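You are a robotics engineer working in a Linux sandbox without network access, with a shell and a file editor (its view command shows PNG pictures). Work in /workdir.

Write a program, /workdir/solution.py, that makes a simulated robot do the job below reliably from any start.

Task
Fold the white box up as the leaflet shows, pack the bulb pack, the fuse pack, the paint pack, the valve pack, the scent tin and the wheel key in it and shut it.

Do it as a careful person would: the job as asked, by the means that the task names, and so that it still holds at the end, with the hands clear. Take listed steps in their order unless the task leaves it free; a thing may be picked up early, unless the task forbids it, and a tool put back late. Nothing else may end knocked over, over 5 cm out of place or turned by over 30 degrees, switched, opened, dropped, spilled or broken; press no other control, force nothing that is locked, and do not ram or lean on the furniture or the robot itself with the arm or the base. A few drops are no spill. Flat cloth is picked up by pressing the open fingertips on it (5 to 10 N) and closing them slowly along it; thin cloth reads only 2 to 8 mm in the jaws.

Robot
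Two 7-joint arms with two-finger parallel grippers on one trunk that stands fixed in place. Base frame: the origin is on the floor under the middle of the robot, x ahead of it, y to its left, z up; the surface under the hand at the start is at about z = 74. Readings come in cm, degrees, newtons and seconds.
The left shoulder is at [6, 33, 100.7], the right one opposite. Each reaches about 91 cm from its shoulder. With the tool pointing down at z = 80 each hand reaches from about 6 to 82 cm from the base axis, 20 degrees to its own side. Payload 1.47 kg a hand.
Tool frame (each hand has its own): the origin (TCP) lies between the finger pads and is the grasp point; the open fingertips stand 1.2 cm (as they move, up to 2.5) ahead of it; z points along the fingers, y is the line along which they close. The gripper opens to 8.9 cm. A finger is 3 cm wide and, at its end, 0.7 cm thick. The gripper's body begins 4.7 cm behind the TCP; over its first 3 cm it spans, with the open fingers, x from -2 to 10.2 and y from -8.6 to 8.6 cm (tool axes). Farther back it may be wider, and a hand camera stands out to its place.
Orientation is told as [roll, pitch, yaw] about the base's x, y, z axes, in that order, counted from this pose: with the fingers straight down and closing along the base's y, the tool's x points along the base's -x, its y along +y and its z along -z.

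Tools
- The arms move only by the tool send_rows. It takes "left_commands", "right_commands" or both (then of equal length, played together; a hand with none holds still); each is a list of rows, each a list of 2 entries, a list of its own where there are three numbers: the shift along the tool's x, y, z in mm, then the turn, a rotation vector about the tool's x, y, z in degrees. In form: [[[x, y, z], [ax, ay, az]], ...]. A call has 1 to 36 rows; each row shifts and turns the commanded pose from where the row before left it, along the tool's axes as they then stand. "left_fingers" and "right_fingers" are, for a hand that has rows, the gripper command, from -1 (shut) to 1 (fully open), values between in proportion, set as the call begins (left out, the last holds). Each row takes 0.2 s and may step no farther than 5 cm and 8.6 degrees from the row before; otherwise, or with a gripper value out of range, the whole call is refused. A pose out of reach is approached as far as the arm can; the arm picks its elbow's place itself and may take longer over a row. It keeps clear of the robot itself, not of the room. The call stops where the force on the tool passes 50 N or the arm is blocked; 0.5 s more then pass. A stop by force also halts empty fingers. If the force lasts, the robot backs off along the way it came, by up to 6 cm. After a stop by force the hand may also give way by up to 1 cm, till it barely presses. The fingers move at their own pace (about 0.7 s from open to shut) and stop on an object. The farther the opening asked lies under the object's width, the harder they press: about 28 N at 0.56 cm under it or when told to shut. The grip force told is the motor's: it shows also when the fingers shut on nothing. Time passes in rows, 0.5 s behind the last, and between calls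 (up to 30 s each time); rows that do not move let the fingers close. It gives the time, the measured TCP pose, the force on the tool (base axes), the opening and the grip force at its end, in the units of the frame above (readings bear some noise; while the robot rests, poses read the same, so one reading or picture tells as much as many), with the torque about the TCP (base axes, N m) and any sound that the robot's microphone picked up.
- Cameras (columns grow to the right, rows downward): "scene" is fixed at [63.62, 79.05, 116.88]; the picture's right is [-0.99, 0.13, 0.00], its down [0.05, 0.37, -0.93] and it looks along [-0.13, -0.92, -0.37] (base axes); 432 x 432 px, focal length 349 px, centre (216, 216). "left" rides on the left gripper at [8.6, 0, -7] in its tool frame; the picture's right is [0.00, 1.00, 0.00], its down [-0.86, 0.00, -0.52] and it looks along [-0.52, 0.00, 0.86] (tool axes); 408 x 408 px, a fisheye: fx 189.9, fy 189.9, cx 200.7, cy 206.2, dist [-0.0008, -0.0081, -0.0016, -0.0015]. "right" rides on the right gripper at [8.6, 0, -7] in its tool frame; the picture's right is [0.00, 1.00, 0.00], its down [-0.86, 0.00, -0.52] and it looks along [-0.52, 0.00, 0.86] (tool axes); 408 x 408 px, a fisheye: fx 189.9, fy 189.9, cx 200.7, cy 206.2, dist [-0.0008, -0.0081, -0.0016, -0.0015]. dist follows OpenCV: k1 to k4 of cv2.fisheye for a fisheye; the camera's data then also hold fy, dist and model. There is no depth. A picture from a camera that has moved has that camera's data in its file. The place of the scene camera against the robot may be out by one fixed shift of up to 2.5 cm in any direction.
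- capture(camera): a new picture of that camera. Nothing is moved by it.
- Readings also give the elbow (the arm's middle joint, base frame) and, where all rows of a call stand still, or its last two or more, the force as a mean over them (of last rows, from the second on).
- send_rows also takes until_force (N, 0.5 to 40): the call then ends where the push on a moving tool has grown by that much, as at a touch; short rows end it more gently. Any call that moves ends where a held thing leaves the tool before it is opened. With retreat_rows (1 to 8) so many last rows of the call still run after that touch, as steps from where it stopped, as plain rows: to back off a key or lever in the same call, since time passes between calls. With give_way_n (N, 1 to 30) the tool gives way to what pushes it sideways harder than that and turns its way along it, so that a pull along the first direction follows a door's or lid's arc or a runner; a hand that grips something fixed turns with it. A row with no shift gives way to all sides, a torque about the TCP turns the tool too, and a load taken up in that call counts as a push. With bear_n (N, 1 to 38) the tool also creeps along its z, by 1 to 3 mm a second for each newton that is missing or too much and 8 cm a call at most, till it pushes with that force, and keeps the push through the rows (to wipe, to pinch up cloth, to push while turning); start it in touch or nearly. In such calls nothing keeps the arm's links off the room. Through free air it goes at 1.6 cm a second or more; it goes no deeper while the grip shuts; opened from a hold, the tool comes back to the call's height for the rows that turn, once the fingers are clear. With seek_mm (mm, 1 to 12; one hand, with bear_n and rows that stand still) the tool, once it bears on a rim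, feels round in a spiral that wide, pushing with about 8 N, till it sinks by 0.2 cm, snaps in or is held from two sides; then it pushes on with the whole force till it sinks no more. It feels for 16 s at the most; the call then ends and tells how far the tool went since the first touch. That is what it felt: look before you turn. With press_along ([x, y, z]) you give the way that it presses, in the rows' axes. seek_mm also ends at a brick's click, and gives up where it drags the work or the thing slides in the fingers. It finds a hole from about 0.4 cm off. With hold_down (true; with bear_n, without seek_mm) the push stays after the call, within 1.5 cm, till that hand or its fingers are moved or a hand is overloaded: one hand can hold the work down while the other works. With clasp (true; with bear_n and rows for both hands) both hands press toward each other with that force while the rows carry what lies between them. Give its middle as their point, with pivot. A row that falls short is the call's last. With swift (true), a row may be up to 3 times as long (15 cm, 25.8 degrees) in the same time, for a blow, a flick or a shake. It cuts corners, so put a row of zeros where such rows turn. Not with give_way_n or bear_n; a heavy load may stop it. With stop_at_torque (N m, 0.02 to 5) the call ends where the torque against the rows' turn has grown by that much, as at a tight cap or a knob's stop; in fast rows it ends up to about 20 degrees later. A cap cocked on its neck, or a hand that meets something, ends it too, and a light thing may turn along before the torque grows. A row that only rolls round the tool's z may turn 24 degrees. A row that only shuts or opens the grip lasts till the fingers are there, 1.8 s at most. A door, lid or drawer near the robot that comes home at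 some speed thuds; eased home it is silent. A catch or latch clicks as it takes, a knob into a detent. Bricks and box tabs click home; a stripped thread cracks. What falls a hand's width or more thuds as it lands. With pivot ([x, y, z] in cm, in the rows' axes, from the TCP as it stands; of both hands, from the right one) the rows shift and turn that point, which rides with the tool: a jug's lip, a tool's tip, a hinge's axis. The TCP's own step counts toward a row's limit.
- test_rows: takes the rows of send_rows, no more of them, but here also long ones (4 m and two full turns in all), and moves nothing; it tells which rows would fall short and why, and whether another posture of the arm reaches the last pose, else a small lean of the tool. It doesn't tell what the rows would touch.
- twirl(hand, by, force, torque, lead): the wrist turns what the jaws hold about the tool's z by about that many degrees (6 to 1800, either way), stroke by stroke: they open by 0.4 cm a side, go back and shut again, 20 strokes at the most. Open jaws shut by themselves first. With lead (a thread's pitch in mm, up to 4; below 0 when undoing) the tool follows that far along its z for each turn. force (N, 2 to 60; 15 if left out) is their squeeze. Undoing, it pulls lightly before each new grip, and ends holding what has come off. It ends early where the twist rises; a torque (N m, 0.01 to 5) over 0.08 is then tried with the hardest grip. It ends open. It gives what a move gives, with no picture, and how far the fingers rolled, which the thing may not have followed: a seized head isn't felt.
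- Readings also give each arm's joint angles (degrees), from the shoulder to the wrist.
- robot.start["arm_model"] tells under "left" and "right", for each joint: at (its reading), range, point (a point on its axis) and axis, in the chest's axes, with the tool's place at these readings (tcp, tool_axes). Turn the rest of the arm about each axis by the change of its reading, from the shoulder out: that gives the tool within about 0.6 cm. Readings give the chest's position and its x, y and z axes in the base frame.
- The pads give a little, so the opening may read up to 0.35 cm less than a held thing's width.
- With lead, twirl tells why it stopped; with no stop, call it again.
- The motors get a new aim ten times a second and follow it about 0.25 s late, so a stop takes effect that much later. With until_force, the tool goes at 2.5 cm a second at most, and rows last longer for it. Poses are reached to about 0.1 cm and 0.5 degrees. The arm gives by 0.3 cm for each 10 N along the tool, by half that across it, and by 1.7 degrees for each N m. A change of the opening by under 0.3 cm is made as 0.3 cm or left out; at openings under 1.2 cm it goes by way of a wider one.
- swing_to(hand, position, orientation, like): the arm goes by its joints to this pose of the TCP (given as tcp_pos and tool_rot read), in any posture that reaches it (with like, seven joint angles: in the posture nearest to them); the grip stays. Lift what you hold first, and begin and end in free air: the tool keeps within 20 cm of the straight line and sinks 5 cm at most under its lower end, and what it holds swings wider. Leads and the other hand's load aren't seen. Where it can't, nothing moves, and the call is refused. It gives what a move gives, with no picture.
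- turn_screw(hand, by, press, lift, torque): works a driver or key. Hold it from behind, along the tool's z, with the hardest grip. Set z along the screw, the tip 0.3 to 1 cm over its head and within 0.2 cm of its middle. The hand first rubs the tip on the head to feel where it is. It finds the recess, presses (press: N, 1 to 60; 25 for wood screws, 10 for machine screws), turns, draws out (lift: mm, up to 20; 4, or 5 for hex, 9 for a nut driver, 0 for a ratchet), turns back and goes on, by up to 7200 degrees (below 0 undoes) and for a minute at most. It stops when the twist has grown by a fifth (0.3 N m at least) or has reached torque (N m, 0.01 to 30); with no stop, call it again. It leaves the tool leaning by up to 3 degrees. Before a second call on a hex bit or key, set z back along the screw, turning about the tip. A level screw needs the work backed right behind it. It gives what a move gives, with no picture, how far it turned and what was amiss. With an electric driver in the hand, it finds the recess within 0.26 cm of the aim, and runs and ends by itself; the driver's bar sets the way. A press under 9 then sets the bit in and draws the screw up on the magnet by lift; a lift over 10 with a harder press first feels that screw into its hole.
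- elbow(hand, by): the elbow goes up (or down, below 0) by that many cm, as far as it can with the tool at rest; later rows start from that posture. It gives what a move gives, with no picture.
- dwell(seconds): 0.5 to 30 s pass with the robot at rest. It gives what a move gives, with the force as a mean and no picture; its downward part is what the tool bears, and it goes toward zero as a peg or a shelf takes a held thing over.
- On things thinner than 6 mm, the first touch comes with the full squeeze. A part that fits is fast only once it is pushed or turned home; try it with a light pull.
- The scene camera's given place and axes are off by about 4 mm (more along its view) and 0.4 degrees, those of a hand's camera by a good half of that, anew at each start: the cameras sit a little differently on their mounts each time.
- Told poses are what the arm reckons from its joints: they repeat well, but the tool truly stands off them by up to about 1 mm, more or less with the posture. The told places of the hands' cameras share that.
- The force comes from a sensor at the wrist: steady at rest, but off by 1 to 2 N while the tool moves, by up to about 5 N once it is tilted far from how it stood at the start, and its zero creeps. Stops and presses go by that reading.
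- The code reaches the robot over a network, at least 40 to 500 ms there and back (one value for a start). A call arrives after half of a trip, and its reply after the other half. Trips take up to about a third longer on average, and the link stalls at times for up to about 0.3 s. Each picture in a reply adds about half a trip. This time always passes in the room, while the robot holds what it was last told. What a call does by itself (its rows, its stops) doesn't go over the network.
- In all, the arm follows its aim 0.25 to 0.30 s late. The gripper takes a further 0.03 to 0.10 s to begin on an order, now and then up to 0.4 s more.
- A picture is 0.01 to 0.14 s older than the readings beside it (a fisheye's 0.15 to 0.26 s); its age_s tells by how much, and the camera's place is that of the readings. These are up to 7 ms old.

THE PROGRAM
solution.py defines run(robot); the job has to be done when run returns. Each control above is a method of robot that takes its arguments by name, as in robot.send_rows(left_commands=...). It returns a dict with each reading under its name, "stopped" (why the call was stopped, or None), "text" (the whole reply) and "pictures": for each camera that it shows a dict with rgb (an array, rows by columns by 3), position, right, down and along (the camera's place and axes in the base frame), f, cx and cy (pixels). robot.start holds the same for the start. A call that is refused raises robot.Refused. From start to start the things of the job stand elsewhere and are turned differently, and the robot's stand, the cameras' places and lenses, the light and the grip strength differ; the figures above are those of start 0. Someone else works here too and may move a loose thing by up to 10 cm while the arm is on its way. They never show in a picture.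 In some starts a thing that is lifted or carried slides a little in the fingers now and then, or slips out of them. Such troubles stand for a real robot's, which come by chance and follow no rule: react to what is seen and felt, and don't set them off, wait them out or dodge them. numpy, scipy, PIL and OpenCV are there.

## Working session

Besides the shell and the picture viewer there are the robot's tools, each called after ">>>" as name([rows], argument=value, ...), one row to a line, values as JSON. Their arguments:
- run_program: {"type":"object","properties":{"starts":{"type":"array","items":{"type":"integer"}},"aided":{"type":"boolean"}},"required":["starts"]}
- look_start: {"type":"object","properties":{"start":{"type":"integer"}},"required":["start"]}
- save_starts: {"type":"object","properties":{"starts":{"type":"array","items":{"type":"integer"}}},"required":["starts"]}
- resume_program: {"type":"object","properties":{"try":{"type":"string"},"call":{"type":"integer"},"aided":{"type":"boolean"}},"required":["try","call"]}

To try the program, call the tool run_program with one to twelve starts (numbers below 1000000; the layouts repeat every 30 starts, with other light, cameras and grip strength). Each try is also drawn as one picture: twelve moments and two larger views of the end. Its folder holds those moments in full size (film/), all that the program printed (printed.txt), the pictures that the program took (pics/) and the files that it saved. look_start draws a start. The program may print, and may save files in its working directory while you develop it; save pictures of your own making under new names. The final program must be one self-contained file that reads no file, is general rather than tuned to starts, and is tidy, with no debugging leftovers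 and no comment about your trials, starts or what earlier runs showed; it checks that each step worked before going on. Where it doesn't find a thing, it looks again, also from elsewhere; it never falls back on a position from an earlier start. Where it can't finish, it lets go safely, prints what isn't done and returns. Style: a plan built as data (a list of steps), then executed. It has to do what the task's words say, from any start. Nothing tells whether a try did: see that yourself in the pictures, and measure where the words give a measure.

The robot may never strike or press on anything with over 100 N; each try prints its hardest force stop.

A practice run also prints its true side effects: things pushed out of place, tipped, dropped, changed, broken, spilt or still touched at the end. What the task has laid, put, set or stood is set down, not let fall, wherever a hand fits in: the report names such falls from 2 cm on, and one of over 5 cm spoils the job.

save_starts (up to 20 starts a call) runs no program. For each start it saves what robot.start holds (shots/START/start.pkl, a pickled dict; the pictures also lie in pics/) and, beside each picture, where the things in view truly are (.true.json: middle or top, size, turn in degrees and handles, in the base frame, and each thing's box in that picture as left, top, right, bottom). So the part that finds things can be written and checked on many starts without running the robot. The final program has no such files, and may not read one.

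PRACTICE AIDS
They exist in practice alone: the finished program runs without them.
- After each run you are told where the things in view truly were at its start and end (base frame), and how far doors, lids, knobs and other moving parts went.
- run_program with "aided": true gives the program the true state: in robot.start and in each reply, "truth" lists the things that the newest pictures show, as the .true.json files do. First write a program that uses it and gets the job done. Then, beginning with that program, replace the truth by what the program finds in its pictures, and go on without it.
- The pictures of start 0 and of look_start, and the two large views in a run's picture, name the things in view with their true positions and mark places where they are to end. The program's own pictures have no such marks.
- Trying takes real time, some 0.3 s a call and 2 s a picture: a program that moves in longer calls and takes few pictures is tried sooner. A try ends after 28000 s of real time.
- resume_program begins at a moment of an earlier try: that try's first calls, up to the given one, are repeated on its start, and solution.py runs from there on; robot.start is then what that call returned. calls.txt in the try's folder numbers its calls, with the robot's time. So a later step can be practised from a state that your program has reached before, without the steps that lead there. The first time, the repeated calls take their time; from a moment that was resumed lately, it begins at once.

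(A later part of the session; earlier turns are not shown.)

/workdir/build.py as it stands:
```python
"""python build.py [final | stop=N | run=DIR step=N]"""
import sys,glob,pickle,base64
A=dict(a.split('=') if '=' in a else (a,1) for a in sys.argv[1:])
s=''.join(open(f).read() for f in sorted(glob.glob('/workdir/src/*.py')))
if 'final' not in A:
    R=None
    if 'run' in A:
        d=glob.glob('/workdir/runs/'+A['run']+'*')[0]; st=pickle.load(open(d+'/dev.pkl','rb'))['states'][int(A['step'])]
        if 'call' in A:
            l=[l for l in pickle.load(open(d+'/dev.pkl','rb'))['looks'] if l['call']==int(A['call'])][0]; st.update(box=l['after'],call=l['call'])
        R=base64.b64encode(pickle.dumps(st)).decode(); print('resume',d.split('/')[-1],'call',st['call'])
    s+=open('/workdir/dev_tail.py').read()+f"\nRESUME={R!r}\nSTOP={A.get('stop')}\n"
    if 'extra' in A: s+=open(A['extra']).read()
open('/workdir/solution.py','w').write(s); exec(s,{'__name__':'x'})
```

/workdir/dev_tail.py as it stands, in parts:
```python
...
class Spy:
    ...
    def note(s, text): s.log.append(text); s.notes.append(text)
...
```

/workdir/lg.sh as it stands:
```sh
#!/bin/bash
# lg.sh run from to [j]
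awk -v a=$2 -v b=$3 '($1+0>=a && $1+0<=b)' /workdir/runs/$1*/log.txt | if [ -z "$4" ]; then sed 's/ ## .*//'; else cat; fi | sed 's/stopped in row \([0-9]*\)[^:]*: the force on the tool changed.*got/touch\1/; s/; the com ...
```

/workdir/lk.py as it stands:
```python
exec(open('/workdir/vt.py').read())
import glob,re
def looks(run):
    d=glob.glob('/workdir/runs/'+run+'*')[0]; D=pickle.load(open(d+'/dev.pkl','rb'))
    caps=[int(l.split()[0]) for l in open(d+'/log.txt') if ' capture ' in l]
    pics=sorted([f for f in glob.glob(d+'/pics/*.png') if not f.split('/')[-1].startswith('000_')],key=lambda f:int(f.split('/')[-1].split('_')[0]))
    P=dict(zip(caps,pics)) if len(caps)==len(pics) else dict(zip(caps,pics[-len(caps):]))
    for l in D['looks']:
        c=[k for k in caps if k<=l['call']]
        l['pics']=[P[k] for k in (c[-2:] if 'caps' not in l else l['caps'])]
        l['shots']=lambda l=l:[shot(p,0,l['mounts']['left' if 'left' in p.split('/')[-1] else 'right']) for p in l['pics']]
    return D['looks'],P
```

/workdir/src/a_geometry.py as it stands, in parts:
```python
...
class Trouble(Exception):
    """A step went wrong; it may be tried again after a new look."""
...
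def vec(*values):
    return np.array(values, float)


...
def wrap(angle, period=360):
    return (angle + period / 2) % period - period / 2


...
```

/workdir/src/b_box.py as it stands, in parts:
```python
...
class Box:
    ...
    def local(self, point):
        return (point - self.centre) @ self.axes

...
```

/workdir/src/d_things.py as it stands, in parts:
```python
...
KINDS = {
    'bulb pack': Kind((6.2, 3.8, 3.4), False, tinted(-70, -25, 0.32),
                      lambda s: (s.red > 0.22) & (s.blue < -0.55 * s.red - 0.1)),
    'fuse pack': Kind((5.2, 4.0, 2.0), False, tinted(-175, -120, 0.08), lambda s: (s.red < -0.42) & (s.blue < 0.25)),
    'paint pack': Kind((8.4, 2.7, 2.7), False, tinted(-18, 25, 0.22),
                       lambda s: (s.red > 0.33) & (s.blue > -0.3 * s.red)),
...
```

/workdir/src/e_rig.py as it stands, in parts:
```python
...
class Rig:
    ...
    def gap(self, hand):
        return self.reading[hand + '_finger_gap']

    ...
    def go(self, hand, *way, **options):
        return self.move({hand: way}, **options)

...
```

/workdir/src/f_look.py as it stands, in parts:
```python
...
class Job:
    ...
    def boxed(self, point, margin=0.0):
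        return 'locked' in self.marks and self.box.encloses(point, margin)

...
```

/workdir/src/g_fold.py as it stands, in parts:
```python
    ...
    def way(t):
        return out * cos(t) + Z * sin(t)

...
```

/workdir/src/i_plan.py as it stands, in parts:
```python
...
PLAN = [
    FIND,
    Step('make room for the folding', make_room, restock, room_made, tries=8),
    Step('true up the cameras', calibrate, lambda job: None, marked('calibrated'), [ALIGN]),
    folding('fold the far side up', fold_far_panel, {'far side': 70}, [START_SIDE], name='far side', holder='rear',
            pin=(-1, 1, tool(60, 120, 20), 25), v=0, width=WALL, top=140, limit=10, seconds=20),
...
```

View /workdir/runs/057_start36/film.png

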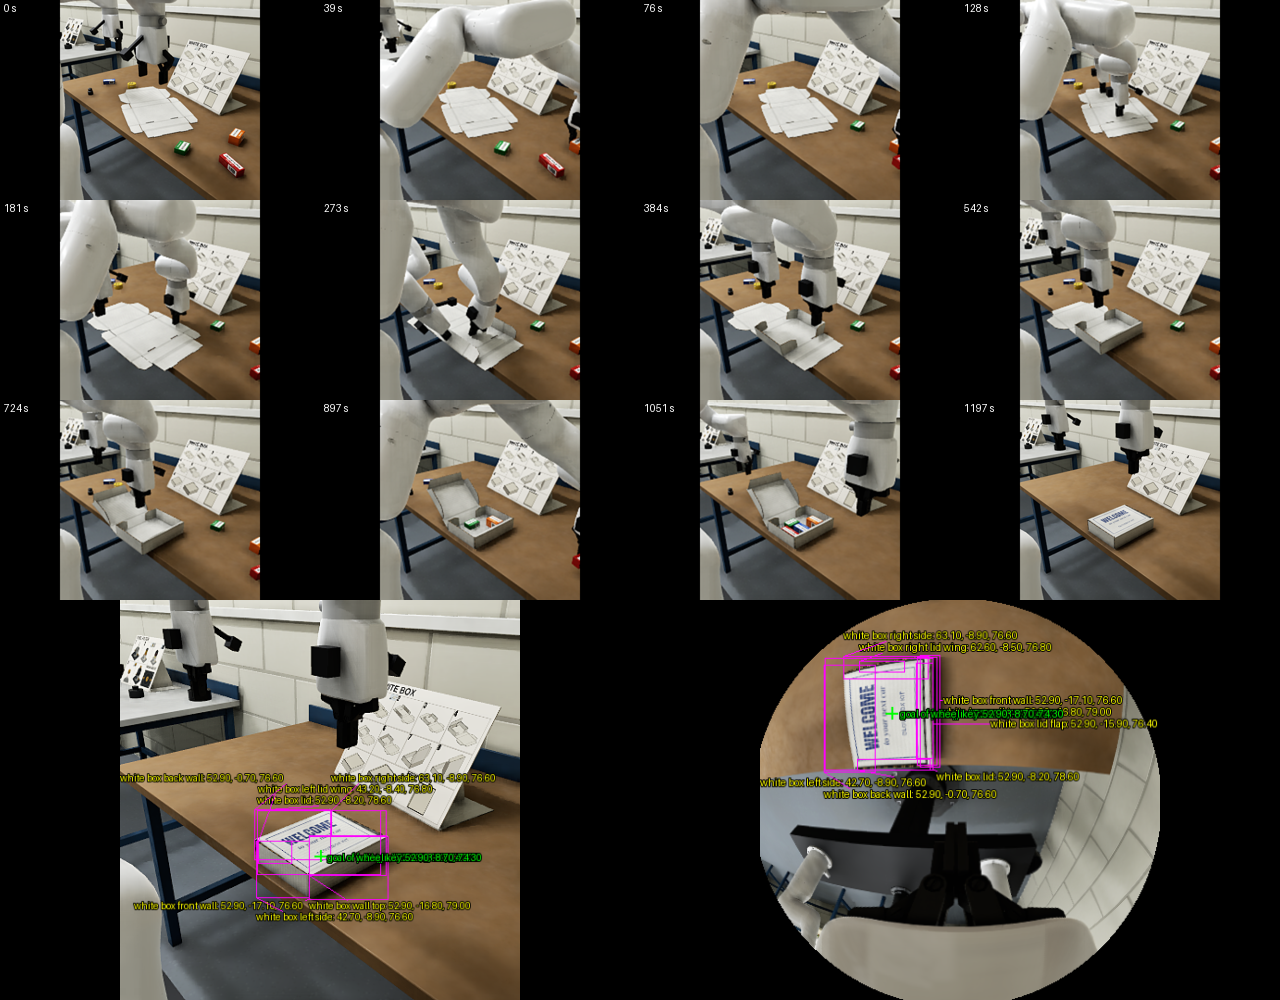

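```bash
cd /workdir && cat > tmp/x_drop.py <<'E'

_carry = carry; _drops = list(DROPS) if 'DROPS' in globals() else [0.75, 0.62, 0.8, 0.7, 0.6, 0.8]; _dropped = set()
def carry(job, *way, **kw):
    k = len(job.packed)
    if len(way) >= 3 and k not in _dropped and job.boxed(way[-1][0]):
        _dropped.add(k); f = _drops[k]; hand = job.held
        _carry(job, *way[:-1], (way[-2][0] * (1 - f) + way[-1][0] * f, way[-1][1]))
        job.rig.go(hand, gap=job.rig.gap(hand) + 1.2, still=4)
        job.rig.robot.note('  INJECT drop at %s' % job.box.local(job.rig.aim[hand][0]))
        job.held, job.rig.trail[hand] = None, []
        raise Trouble('a thing slipped out of the fingers')
    return _carry(job, *way, **kw)
_ts = take_stock
def take_stock(job, name):
    _ts(job, name)
    T = job.rig.robot.T
    job.rig.robot.note('   ' + ' | '.join('%s %s y%.0f t%s%s' % (n[:2], job.box.local(vec(*T[n]['centre'])).round(1), wrap(T[n]['yaw'] - job.box.lid, 180), T[n]['tilt'], '' if n not in job.things else ' seen%s %s' % (job.box.local(job.things[n].foot)[:2].round(1), job.things[n].size)) for n in KINDS if n in T and (n in job.packed or n == name)))
PLAN[16:22] = map(packing, KINDS)
E
python build.py run=056_start36 step=16 extra=tmp/x_drop.py
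```

```text
resume 056_start36 call 396
```

>>> resume_program(try="056_start36", call=396, aided=true)

```text
start 36: the program ran to its end; ended at 1040 s after 141 calls; force stops 0; side effects: ws good bulbs is still touched; picture: runs/058_start36/film.png
truly, at the start (base frame, cm): white box middle [61.3, 2.9, 74.1], turned -23.0 degrees; bulb pack middle [68.7, -33.4, 75.7], turned -169.0 degrees; white box inside top [61.3, 3.1, 74.3], turned -23.0 degrees; fuse pack middle [49.6, -23.8, 75.0], turned 19.0 degrees; paint pack middle [54.1, -40.2, 75.3], turned 73.0 degrees; valve pack middle [65.2, 52.1, 75.1], turned -35.0 degrees; scent tin middle [71.4, 36.8, 75.3], turned 44.0 degrees; wheel key middle [48.5, 43.8, 75.8], turned -66.0 degrees; white box left lid wing middle [58.9, 26.7, 74.1], turned to 0.0 degrees (shut 90.0, open 0.0); white box inner wall middle [55.0, -11.8, 74.1], turned to 0.0 degrees (shut 90.0, open 0.0); white box left front ear middle [45.5, -2.0, 74.1], turned to -0.0 degrees (shut 90.0, open 0.0); white box wall top middle [56.0, -9.3, 74.1], turned to -0.0 degrees (shut 90.0, open 0.0); white box lid flap middle [73.2, 30.7, 74.1], turned to 0.0 degrees (shut 90.0, open 0.0); white box lid middle [69.4, 21.9, 74.1], turned to 0.0 degrees (shut 90.0, open 0.0); white box left back ear middle [53.9, 17.5, 74.1], turned to 0.0 degrees (shut 90.0, open 0.0); white box front wall middle [57.1, -6.8, 74.1], turned to -0.0 degrees (shut 90.0, open 0.0)
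truly, at the end (base frame, cm): white box middle [52.8, -8.9, 74.1], turned 0.0 degrees; bulb pack middle [45.7, 22.0, 103.6], turned -2.0 degrees; white box inside top [52.8, -8.8, 74.3], turned 0.0 degrees; fuse pack middle [71.1, -23.5, 75.0], turned 8.0 degrees; paint pack middle [59.4, -48.0, 75.3], turned -16.0 degrees; valve pack middle [65.2, 52.1, 75.1], turned -35.0 degrees; scent tin middle [65.0, 41.5, 75.3], turned 51.0 degrees; wheel key middle [48.5, 43.8, 75.8], turned -66.0 degrees; white box lid flap middle [52.9, 14.2, 89.2], turned to 57.0 degrees (shut 90.0, open 0.0); white box left lid wing middle [43.1, 7.7, 83.9], turned to 89.3 degrees (shut 90.0, open 0.0); white box lid middle [52.9, 8.7, 82.3], turned to -0.1 degrees (shut 90.0, open 0.0); white box wall top middle [52.8, -16.8, 79.0], turned to 89.2 degrees (shut 90.0, open 0.0); white box front wall middle [52.8, -17.1, 76.6], turned to 89.4 degrees (shut 90.0, open 0.0); white box inner wall middle [52.8, -16.4, 76.6], turned to 89.9 degrees (shut 90.0, open 0.0); white box right lid wing middle [62.5, 7.7, 83.9], turned to 91.4 degrees (shut 90.0, open 0.0); white box left side middle [42.7, -8.9, 76.6], turned to 89.2 degrees (shut 90.0, open 0.0)
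truly, parts that move: white box left lid wing turns from 90 (shut) to 0 (open) degrees: 0 at the start, 0 to 149.6 on the way, 89.3 at the end; white box inner wall turns from 90 (shut) to 0 (open) degrees: 0 at the start, 0 to 109.1 on the way, 89.9 at the end; white box left front ear turns from 90 (shut) to 0 (open) degrees: -0 at the start, -9.3 to 140.4 on the way, 89.6 at the end; white box wall top turns from 90 (shut) to 0 (open) degrees: -0 at the start, -0 to 98.6 on the way, 89.2 at the end; white box lid flap turns from 90 (shut) to 0 (open) degrees: 0 at the start, 0 to 105.4 on the way, 57 at the end; white box lid turns from 90 (shut) to 0 (open) degrees: 0 at the start, -1.6 to 9.4 on the way, -0.1 at the end; white box left back ear turns from 90 (shut) to 0 (open) degrees: 0 at the start, -9.2 to 140.9 on the way, 85.2 at the end; white box front wall turns from 90 (shut) to 0 (open) degrees: -0 at the start, -0 to 91.8 on the way, 89.4 at the end
FAILED at 16 pack the bulb pack t=1040 troubles 3
```

```bash
cd /workdir && cut -c1-330 runs/058_start36/notes.txt
```

```text
  INJECT drop at [ 7.12 -5.78 10.46]
  TROUBLE at 9: a thing slipped out of the fingers
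   bu [ 5.9 -2.5  3.4] y-4 t90 seen[ 7.3 -2.4] (6.2, 3.8, 3.4)
[16 c14 t806] pack the bulb pack ag0.65 (11.6 -8.9 89.8) FW=90/89 WT=90/89 IW=90/90 BW=41 FL=57/57 fS=90 fFE=90 fBE=85 fW=93 nS=90/89 nFE=90/90 nBE=82/85 nW=84/89
  TROUBLE at 21: the bulb pack is not in the grip
   bu [ 5.9 -2.6  3.4] y-4 t90 seen[ 6.6 -2.6] (6.2, 3.8, 3.4)
[16 c26 t831] pack the bulb pack ag0.65 (11.6 -8.9 89.8) 
  TROUBLE at 34: a thing slipped out of the fingers
   bu [ 8.4 27.  26.6] y-90 t90
[16 c57 t886] pack the bulb pack ag0.71 (11.6 -8.9 89.7) fS=90/89 fFE=90/90 fW=93/91
[16 c77 t921] find the box and the (11.6 -8.9 89.7) 
[16 c97 t957] find the box and the (11.6 -8.9 89.7) 
[16 c115 t990] find the box and the (11.6 -8.9 89.7) 
[16 c137 t1030] find the box and the (11.6 -8.9 89.7) 
FAILED at 16 pack the bulb pack
```

```bash
cd /workdir && W=260 ./lg.sh 058 14 40; python pv.py 058 13 14 17 29 2>&1 | tail -3; cat pv.py
```

```text
14 capture {'camera': 'left'}
15 t=810 l p[48.43, 18.14, 100.01] F[-0.6, 0.5, 0.2] g0.0/22.5 | r* p[42.13, -42.01, 101.09] F[0.2, 0.2, -0.1] g0.0/20.3 
16 t=813 l* p[51.72, -13.36, 96.94] F[-0.3, 0.3, 0.0] g6.2/0.0 | r p[42.11, -41.93, 101.06] F[-0.3, -0.1, -0.2] g0.0/20.5 
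17 capture {'camera': 'left'}
18 t=816 l* p[57.97, -11.7, 84.7] F[-0.7, 0.4, -0.3] g6.2/0.1 | r p[42.1, -41.94, 101.07] F[-0.3, 0.2, 0.0] g0.0/20.0 
19 t=819 l* p[57.9, -11.71, 77.85] F[-0.7, 0.5, 0.0] g6.2/0.1 | r p[42.11, -41.94, 101.06] F[-0.2, 0.0, -0.2] g0.0/20.3 
20 t=821 l* p[57.91, -11.72, 77.89] F[-0.7, 0.7, 0.2] g3.4/1.5 | r p[42.11, -41.94, 101.06] F[-0.3, -0.2, -0.1] g0.0/20.3 
21 t=823 l* p[57.91, -11.72, 77.89] F[-0.8, 0.5, -0.1] g6.16/0.0 | r p[42.11, -41.94, 101.06] F[-0.4, 0.0, -0.1] g0.0/20.2 
22 t=827 l* p[57.94, -11.79, 96.85] F[-0.6, 0.0, -0.5] g6.16/0.0 | r p[42.12, -41.94, 101.06] F[0.0, -0.1, 0.0] g0.0/20.2 
23 t=828 l p[57.92, -11.8, 96.93] F[-0.4, 0.5, -0.1] g6.16/0.1 | r* p[42.11, -41.94, 101.06] F[-0.2, 0.1, -0.1] g0.0/20.0 
24 t=831 l* p[48.43, 18.16, 100.01] F[-0.5, 0.4, -0.1] g0.0/22.7 | r* p[47.35, -10.82, 90.97] F[-0.2, -0.2, -0.3] g0.0/20.0 
25 capture {'camera': 'right'}
26 capture {'camera': 'left'}
27 t=835 l p[48.43, 18.14, 100.01] F[-0.2, 0.6, 0.0] g0.0/22.3 | r* p[42.05, -42.03, 101.06] F[-0.6, 0.0, -0.1] g0.0/19.9 
28 t=838 l* p[50.92, -13.36, 96.9] F[-0.4, 0.7, 0.3] g6.2/0.0 | r p[42.09, -41.99, 101.05] F[-0.2, 0.0, -0.2] g0.0/19.8 
29 capture {'camera': 'left'}
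30 t=842 l* p[58.92, -11.51, 84.74] F[0.0, 0.7, 0.1] g6.2/0.1 | r p[42.1, -41.98, 101.05] F[-0.4, -0.2, -0.4] g0.0/19.8 
31 t=846 l* p[58.98, -11.49, 77.92] F[-0.1, 0.7, -0.1] g6.2/0.0 | r p[42.09, -41.98, 101.05] F[-0.4, -0.2, -0.2] g0.0/20.5 
32 t=848 l* p[58.99, -11.49, 77.93] F[0.1, 0.6, 0.0] g3.4/1.6 | r p[42.09, -41.98, 101.05] F[-0.5, -0.2, -0.1] g0.0/20.5 
33 t=849 l* p[59.0, -11.44, 82.18] F[-0.3, 0.8, -0.5] g3.4/1.9 | r p[42.1, -41.98, 101.05] F[-0.2, -0.2, -0.2] g0.0/20.2 
34 t=852 l* p[58.22, -11.65, 82.22] F[-0.3, 0.4, -0.1] g3.4/1.1 | r p[42.09, -41.98, 101.05] F[-0.4, -0.1, -0.3] g0.0/20.5 
35 t=853 l* p[58.24, -11.62, 82.21] F[-0.2, 0.5, -0.2] g3.4/2.3 | r p[42.09, -41.98, 101.05] F[-0.5, -0.1, -0.4] g0.0/20.4 
36 t=854 l p[58.23, -11.62, 82.21] F[-0.2, 0.5, -0.2] g3.4/1.5 | r* p[42.09, -41.98, 101.05] F[-0.3, -0.3, -0.3] g0.0/20.3 
37 t=858 l* p[48.4, 18.15, 99.97] F[-0.4, 0.7, -0.4] g3.32/23.2 | r* p[47.31, -10.88, 90.99] F[-0.3, 0.0, 0.0] g0.0/20.5 
38 capture {'camera': 'right'}
39 capture {'camera': 'left'}
40 t=861 l* p[48.52, 18.14, 99.96] F[-0.3, 0.7, -0.5] g3.32/23.9 | r* p[47.3, -10.91, 90.96] F[-0.1, 0.1, -0.1] g0.0/20.2 
"""pv.py run call call ... : sheet of the pictures captured at these calls"""
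exec(open('/workdir/lk.py').read())
import sys
L,P=looks(sys.argv[1]); ims=[]
for c in map(int,sys.argv[2:]):
    im=cv2.resize(cv2.imread(P[c]),None,fx=1.3,fy=1.3,interpolation=cv2.INTER_CUBIC)[:430]; cv2.putText(im,str(c)+P[c][-9:-4],(5,20),0,0.6,(0,255,255),2); ims.append(im)
sheet(ims,3)
```

View /workdir/tmp/m.png

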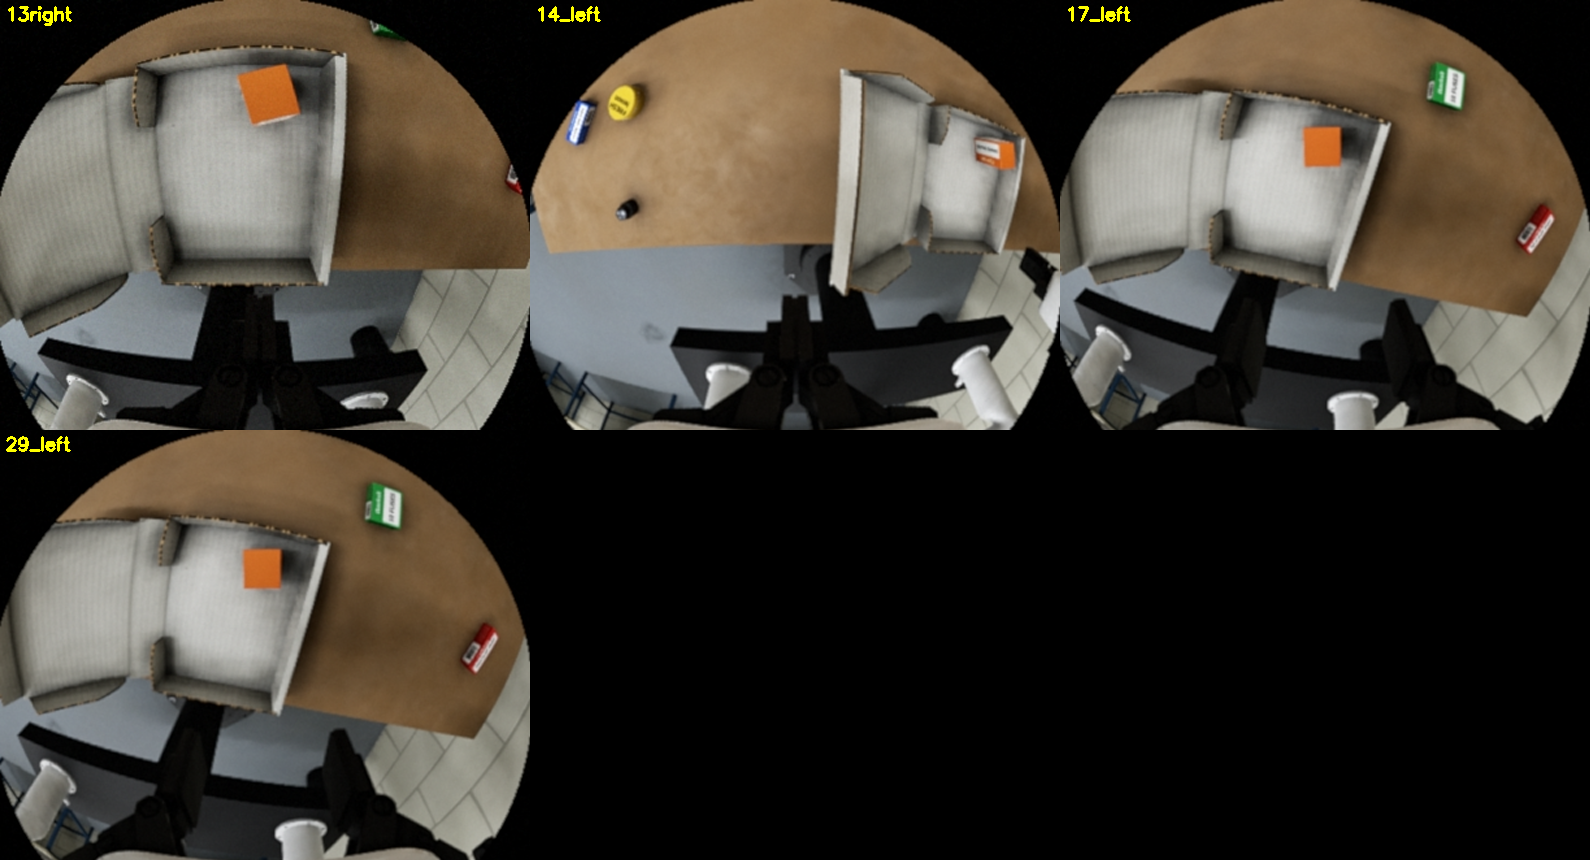

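```bash
cd /workdir && for d in runs/05[0-7]*; do grep -B1 -H "left the tool" $d/log.txt | sed 's/ ## .*//; s/runs.//; s/.log.txt//' | sed -E 's/ F\[[^]]*\]//g' | cut -c1-260; done; grep -H TROUBLE runs/05[0-7]*/notes.txt | cut -c6-120
```

```text
052_start30-244 t=562 l p[42.38, -6.12, 76.61] g0.0/21.3 | r* p[45.21, -15.62, 78.26] g3.23/1.9 
052_start30:245 t=564 l p[42.36, -6.1, 76.73] g0.0/21.9 | r* p[45.08, -15.89, 77.74] g2.73/3.7 stopped in row 2 (right hand): the held thing left the tool; the commanded pose is now the measured one
--
052_start30-519 t=1166 l* p[47.88, -2.98, 80.48] g6.93/2.9 | r p[47.76, -17.52, 81.68] g0.0/22.5 
052_start30:520 t=1168 l p[47.86, -2.92, 80.37] g6.8/0.2 | r* p[47.77, -24.51, 86.15] g0.0/22.5 stopped in row 3 (left hand): the held thing left the tool; the commanded pose is now the measured one
052_start32-195 t=545 l* p[49.99, 15.68, 79.94] g3.72/2.5 | r p[47.2, 6.08, 76.66] g0.0/19.3 
052_start32:196 t=547 l* p[50.01, 15.59, 79.51] g3.41/1.2 | r p[47.2, 6.04, 76.79] g0.0/19.7 stopped in row 3 (left hand): the held thing left the tool; the commanded pose is now the measured one
--
052_start32-200 t=553 l* p[50.04, 15.61, 78.16] g3.19/1.8 | r p[47.18, 6.0, 76.64] g0.0/19.9 
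052_start32:201 t=555 l* p[50.02, 15.82, 77.67] g2.73/2.7 | r p[47.17, 5.98, 76.82] g0.0/19.4 stopped in row 2 (left hand): the held thing left the tool; the commanded pose is now the measured one
052_start33-224 t=510 l p[52.69, -5.87, 76.62] g0.0/22.6 | r* p[55.54, -15.38, 79.92] g3.75/1.6 
052_start33:225 t=512 l p[52.68, -5.85, 76.76] g0.0/22.8 | r* p[55.58, -15.19, 79.24] g3.53/3.2 stopped in row 3 (right hand): the held thing left the tool; the commanded pose is now the measured one
--
052_start33-227 t=514 l* p[52.69, -5.82, 76.63] g0.0/22.2 | r p[55.58, -15.21, 79.26] g3.53/2.8 
052_start33:228 t=517 l p[52.65, -5.78, 76.77] g0.0/22.7 | r* p[55.53, -15.34, 79.09] g3.44/3.3 stopped in row 2 (right hand): the held thing left the tool; the commanded pose is now the measured one
--
052_start33-230 t=519 l* p[52.63, -5.76, 76.61] g0.0/22.8 | r p[55.53, -15.33, 79.1] g3.47/3.7 
052_start33:231 t=521 l p[52.61, -5.73, 76.76] g0.0/22.8 | r* p[55.67, -15.39, 78.46] g3.19/3.4 stopped in row 3 (right hand): the held thing left the tool; the commanded pose is now the measured one
--
052_start33-234 t=524 l p[52.62, -5.69, 76.61] g0.0/22.6 | r* p[55.69, -15.46, 78.3] g3.13/2.6 
052_start33:235 t=526 l p[52.6, -5.68, 76.75] g0.0/22.5 | r* p[55.53, -15.64, 77.78] g2.73/2.1 stopped in row 2 (right hand): the held thing left the tool; the commanded pose is now the measured one
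052_start34-182 t=430 l p[42.37, -5.99, 76.56] g0.0/17.8 | r* p[45.15, -15.78, 80.16] g4.16/1.1 
052_start34:183 t=431 l p[42.36, -5.93, 76.68] g0.0/17.3 | r* p[45.17, -15.49, 80.04] g3.8/1.3 stopped in row 3 (right hand): the held thing left the tool; the commanded pose is now the measured one
--
052_start34-186 t=434 l p[42.34, -5.87, 76.55] g0.0/17.5 | r* p[45.19, -15.51, 79.77] g3.8/0.7 
052_start34:187 t=436 l p[42.35, -5.86, 76.67] g0.0/16.8 | r* p[45.17, -15.46, 79.39] g3.47/1.0 stopped in row 3 (right hand): the held thing left the tool; the commanded pose is now the measured one
052_start35-270 t=719 l p[42.44, -6.15, 76.61] g0.0/22.0 | r* p[45.09, -15.64, 79.86] g3.71/2.1 
052_start35:271 t=721 l p[42.41, -6.1, 76.76] g0.0/21.8 | r* p[45.07, -15.6, 79.44] g3.26/1.8 stopped in row 3 (right hand): the held thing left the tool; the commanded pose is now the measured one
054_start35-23 t=685 l p[42.45, -6.46, 76.64] g0.0/22.0 | r* p[45.18, -15.87, 79.8] g3.77/1.5 
054_start35:24 t=687 l p[42.45, -6.39, 76.76] g0.0/22.6 | r* p[45.18, -15.74, 79.22] g3.54/2.8 stopped in row 3 (right hand): the held thing left the tool; the commanded pose is now the measured one
056_start31-195 t=444 l p[52.4, -5.98, 76.65] g0.0/21.7 | r* p[55.2, -15.97, 80.8] g4.39/0.7 
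056_start31:196 t=446 l p[52.4, -5.93, 76.79] g0.0/22.3 | r* p[55.22, -15.73, 80.42] g4.12/0.0 stopped in row 3 (right hand): the held thing left the tool; the commanded pose is now the measured one
--
056_start31-201 t=453 l p[52.37, -5.91, 76.64] g0.0/22.5 | r* p[55.13, -15.47, 79.1] g3.8/1.5 
056_start31:202 t=454 l p[52.33, -5.86, 76.77] g0.0/22.5 | r* p[55.19, -15.58, 78.31] g3.11/3.1 stopped in row 2 (right hand): the held thing left the tool; the commanded pose is now the measured one
--
056_start31-205 t=458 l p[52.34, -5.84, 76.64] g0.0/22.1 | r* p[55.24, -15.59, 78.3] g3.11/2.5 
056_start31:206 t=460 l p[52.33, -5.83, 76.77] g0.0/22.3 | r* p[55.24, -15.86, 77.74] g2.59/2.0 stopped in row 2 (right hand): the held thing left the tool; the commanded pose is now the measured one
056_start36-417 t=827 l p[41.9, 42.06, 101.06] g0.0/22.4 | r* p[71.06, -23.62, 76.92] g5.17/10.3 
056_start36:418 t=828 l p[41.91, 42.06, 101.05] g0.0/22.1 | r* p[71.12, -23.62, 81.19] g4.72/0.1 stopped in row 2 (right hand): the held thing left the tool; the commanded pose is now the measured one
--
056_start36-471 t=931 l* p[65.07, 52.09, 81.53] g3.56/10.9 | r p[41.97, -42.02, 101.08] g0.0/21.7 
056_start36:472 t=935 l* p[69.81, 3.73, 81.45] g3.12/0.1 | r p[41.96, -42.01, 101.08] g0.0/22.0 stopped in row 17 (left hand): the held thing left the tool; the commanded pose is now the measured one
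--
056_start36-512 t=996 l* p[70.54, 9.87, 81.33] g3.56/11.1 | r p[41.93, -42.08, 101.09] g0.0/22.3 
056_start36:513 t=998 l* p[69.81, 1.76, 81.38] g3.12/0.2 | r p[41.91, -42.09, 101.09] g0.0/22.8 stopped in row 5 (left hand): the held thing left the tool; the commanded pose is now the measured one
056_start37-223 t=463 l p[42.8, -6.25, 76.6] g0.0/21.8 | r* p[45.72, -15.74, 79.83] g3.84/1.0 
056_start37:224 t=465 l p[42.83, -6.2, 76.71] g0.0/22.0 | r* p[45.72, -15.56, 79.39] g3.52/2.8 stopped in row 3 (right hand): the held thing left the tool; the commanded pose is now the measured one
--
056_start37-229 t=470 l p[42.79, -6.17, 76.58] g0.0/22.2 | r* p[45.71, -16.01, 77.72] g2.65/2.1 
056_start37:230 t=472 l* p[42.75, -6.16, 79.33] g0.0/22.7 | r p[45.65, -16.06, 77.64] g2.65/2.3 stopped in row 2 (right hand): the held thing left the tool; the commanded pose is now the measured one
056_start38-209 t=454 l p[52.43, -5.97, 76.66] g0.0/22.4 | r* p[55.28, -15.52, 79.44] g3.45/3.0 
056_start38:210 t=456 l p[52.44, -5.97, 76.79] g0.0/22.8 | r* p[55.35, -15.57, 78.46] g3.27/3.7 stopped in row 2 (right hand): the held thing left the tool; the commanded pose is now the measured one
--
056_start38-440 t=918 l* p[82.31, 43.84, 77.77] g3.55/10.9 | r p[42.02, -41.98, 101.02] g0.0/22.7 
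056_start38:441 t=920 l* p[82.26, 43.84, 82.09] g3.2/0.1 | r p[42.02, -41.98, 101.02] g0.0/23.0 stopped in row 2 (left hand): the held thing left the tool; the commanded pose is now the measured one
056_start39-277 t=561 l p[47.55, -6.18, 76.62] g0.0/18.2 | r* p[50.26, -16.26, 80.64] g4.45/0.4 
056_start39:278 t=563 l p[47.55, -6.12, 76.78] g0.0/19.1 | r* p[50.26, -15.98, 80.25] g4.16/0.3 stopped in row 3 (right hand): the held thing left the tool; the commanded pose is now the measured one
--
056_start39-282 t=567 l p[47.51, -6.1, 76.62] g0.0/18.6 | r* p[50.26, -15.78, 79.84] g3.76/1.1 
056_start39:283 t=569 l p[47.5, -6.07, 76.78] g0.0/18.4 | r* p[50.2, -15.64, 79.19] g3.52/2.8 stopped in row 3 (right hand): the held thing left the tool; the commanded pose is now the measured one
--
056_start39-286 t=572 l p[47.51, -6.03, 76.62] g0.0/18.4 | r* p[50.22, -15.64, 79.15] g3.52/2.9 
056_start39:287 t=574 l p[47.51, -6.02, 76.75] g0.0/18.9 | r* p[50.32, -15.76, 78.39] g3.24/2.8 stopped in row 2 (right hand): the held thing left the tool; the commanded pose is now the measured one
--
056_start39-503 t=1024 l* p[68.95, 52.87, 77.49] g5.2/18.5 | r p[41.89, -41.9, 101.08] g0.0/18.5 
056_start39:504 t=1025 l* p[68.95, 52.93, 81.8] g4.6/0.0 | r p[41.89, -41.9, 101.08] g0.0/18.6 stopped in row 2 (left hand): the held thing left the tool; the commanded pose is now the measured one
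056_start40-211 t=499 l p[42.35, -6.08, 76.63] g0.0/20.7 | r* p[45.28, -16.14, 80.57] g4.48/0.7 
056_start40:212 t=501 l p[42.34, -6.02, 76.73] g0.0/20.8 | r* p[45.25, -15.88, 80.21] g4.03/2.1 stopped in row 3 (right hand): the held thing left the tool; the commanded pose is now the measured one
--
056_start40-216 t=506 l p[42.32, -6.01, 76.59] g0.0/20.9 | r* p[45.28, -15.52, 79.95] g3.72/1.8 
056_start40:217 t=508 l p[42.31, -5.93, 76.73] g0.0/20.8 | r* p[45.33, -15.43, 79.5] g3.34/1.6 stopped in row 3 (right hand): the held thing left the tool; the commanded pose is now the measured one
056_start44-238 t=489 l* p[40.38, 16.19, 80.78] g4.53/1.0 | r p[37.64, 6.3, 76.62] g0.0/22.1 
056_start44:239 t=491 l* p[40.36, 15.89, 80.32] g4.12/0.0 | r p[37.63, 6.24, 76.71] g0.0/22.6 stopped in row 3 (left hand): the held thing left the tool; the commanded pose is now the measured one
--
056_start44-241 t=493 l* p[40.37, 15.94, 80.02] g4.16/0.9 | r p[37.58, 6.23, 76.59] g0.0/22.6 
056_start44:242 t=494 l* p[40.36, 15.77, 79.93] g3.75/0.5 | r p[37.59, 6.21, 76.71] g0.0/22.5 stopped in row 3 (left hand): the held thing left the tool; the commanded pose is now the measured one
--
056_start44-244 t=497 l* p[40.39, 15.71, 79.69] g3.8/0.4 | r p[37.57, 6.17, 76.58] g0.0/22.4 
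056_start44:245 t=498 l* p[40.47, 15.62, 79.24] g3.47/2.5 | r p[37.6, 6.17, 76.71] g0.0/22.3 stopped in row 3 (left hand): the held thing left the tool; the commanded pose is now the measured one
056_start49-260 t=549 l p[37.42, -6.14, 76.65] g0.0/22.3 | r* p[40.35, -16.12, 80.63] g4.36/1.0 
056_start49:261 t=551 l p[37.43, -6.11, 76.78] g0.0/22.8 | r* p[40.36, -15.87, 80.31] g4.12/0.5 stopped in row 3 (right hand): the held thing left the tool; the commanded pose is now the measured one
--
056_start49-264 t=555 l p[37.44, -6.06, 76.65] g0.0/22.1 | r* p[40.41, -15.61, 79.9] g3.96/6.2 
056_start49:265 t=557 l p[37.43, -6.03, 76.78] g0.0/23.1 | r* p[40.37, -15.69, 79.03] g3.35/3.9 stopped in row 3 (right hand): the held thing left the tool; the commanded pose is now the measured one
--
056_start49-268 t=561 l p[37.41, -5.98, 76.64] g0.0/22.6 | r* p[40.37, -15.68, 79.03] g3.41/3.6 
056_start49:269 t=562 l p[37.42, -5.95, 76.78] g0.0/21.9 | r* p[40.47, -15.72, 78.35] g3.2/4.1 stopped in row 2 (right hand): the held thing left the tool; the commanded pose is now the measured one
--
056_start49-272 t=566 l p[37.39, -5.89, 76.61] g0.0/22.3 | r* p[40.5, -15.76, 78.29] g3.16/2.4 
056_start49:273 t=567 l p[37.42, -5.88, 76.73] g0.0/22.4 | r* p[40.48, -15.98, 77.79] g2.72/2.5 stopped in row 2 (right hand): the held thing left the tool; the commanded pose is now the measured one
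057_start36-30 t=995 l* p[70.44, 10.09, 81.51] g3.56/11.0 | r p[41.95, -42.0, 100.9] g0.0/22.3 
057_start36:31 t=997 l* p[70.21, 1.32, 81.63] g3.12/0.0 | r p[41.93, -42.02, 100.9] g0.0/22.1 stopped in row 5 (left hand): the held thing left the tool; the commanded pose is now the measured one
050_start14/notes.txt:  TROUBLE at 5: a pose is out of reach
052_start33/notes.txt:  TROUBLE at 17: the bulb pack is not in the grip
052_start34/notes.txt:  TROUBLE at 344: the fingers met something at the fuse pack
052_start35/notes.txt:  TROUBLE at 44: the bulb pack is not in the grip
052_start35/notes.txt:  TROUBLE at 242: the arm was stopped: stopped in row 8 (right hand): the force on the tool p
056_start36/notes.txt:  TROUBLE at 418: a thing slipped out of the fingers
056_start36/notes.txt:  TROUBLE at 472: a thing slipped out of the fingers
056_start36/notes.txt:  TROUBLE at 482: the fingers met something at the valve pack
056_start36/notes.txt:  TROUBLE at 513: a thing slipped out of the fingers
056_start36/notes.txt:  TROUBLE at 595: the arm was stopped: stopped in row 7 (left hand): the force on the tool pa
056_start36/notes.txt:  TROUBLE (look) at 686: the box is not to be made out
056_start36/notes.txt:  TROUBLE at 692: the fingers did not land on the card
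056_start36/notes.txt:  TROUBLE (look) at 698: a pose is out of reach
056_start38/notes.txt:  TROUBLE at 441: a thing slipped out of the fingers
056_start39/notes.txt:  TROUBLE at 504: a thing slipped out of the fingers
056_start44/notes.txt:  TROUBLE at 29: the wheel key is not in the grip
056_start49/notes.txt:  TROUBLE at 17: the bulb pack is not in the grip
057_start36/notes.txt:  TROUBLE at 18: the valve pack is not where it was
057_start36/notes.txt:  TROUBLE at 31: a thing slipped out of the fingersgrep: runs/051_start0/log.txt: No such file or directory
grep: runs/055_start19/log.txt: No such file or directory
```

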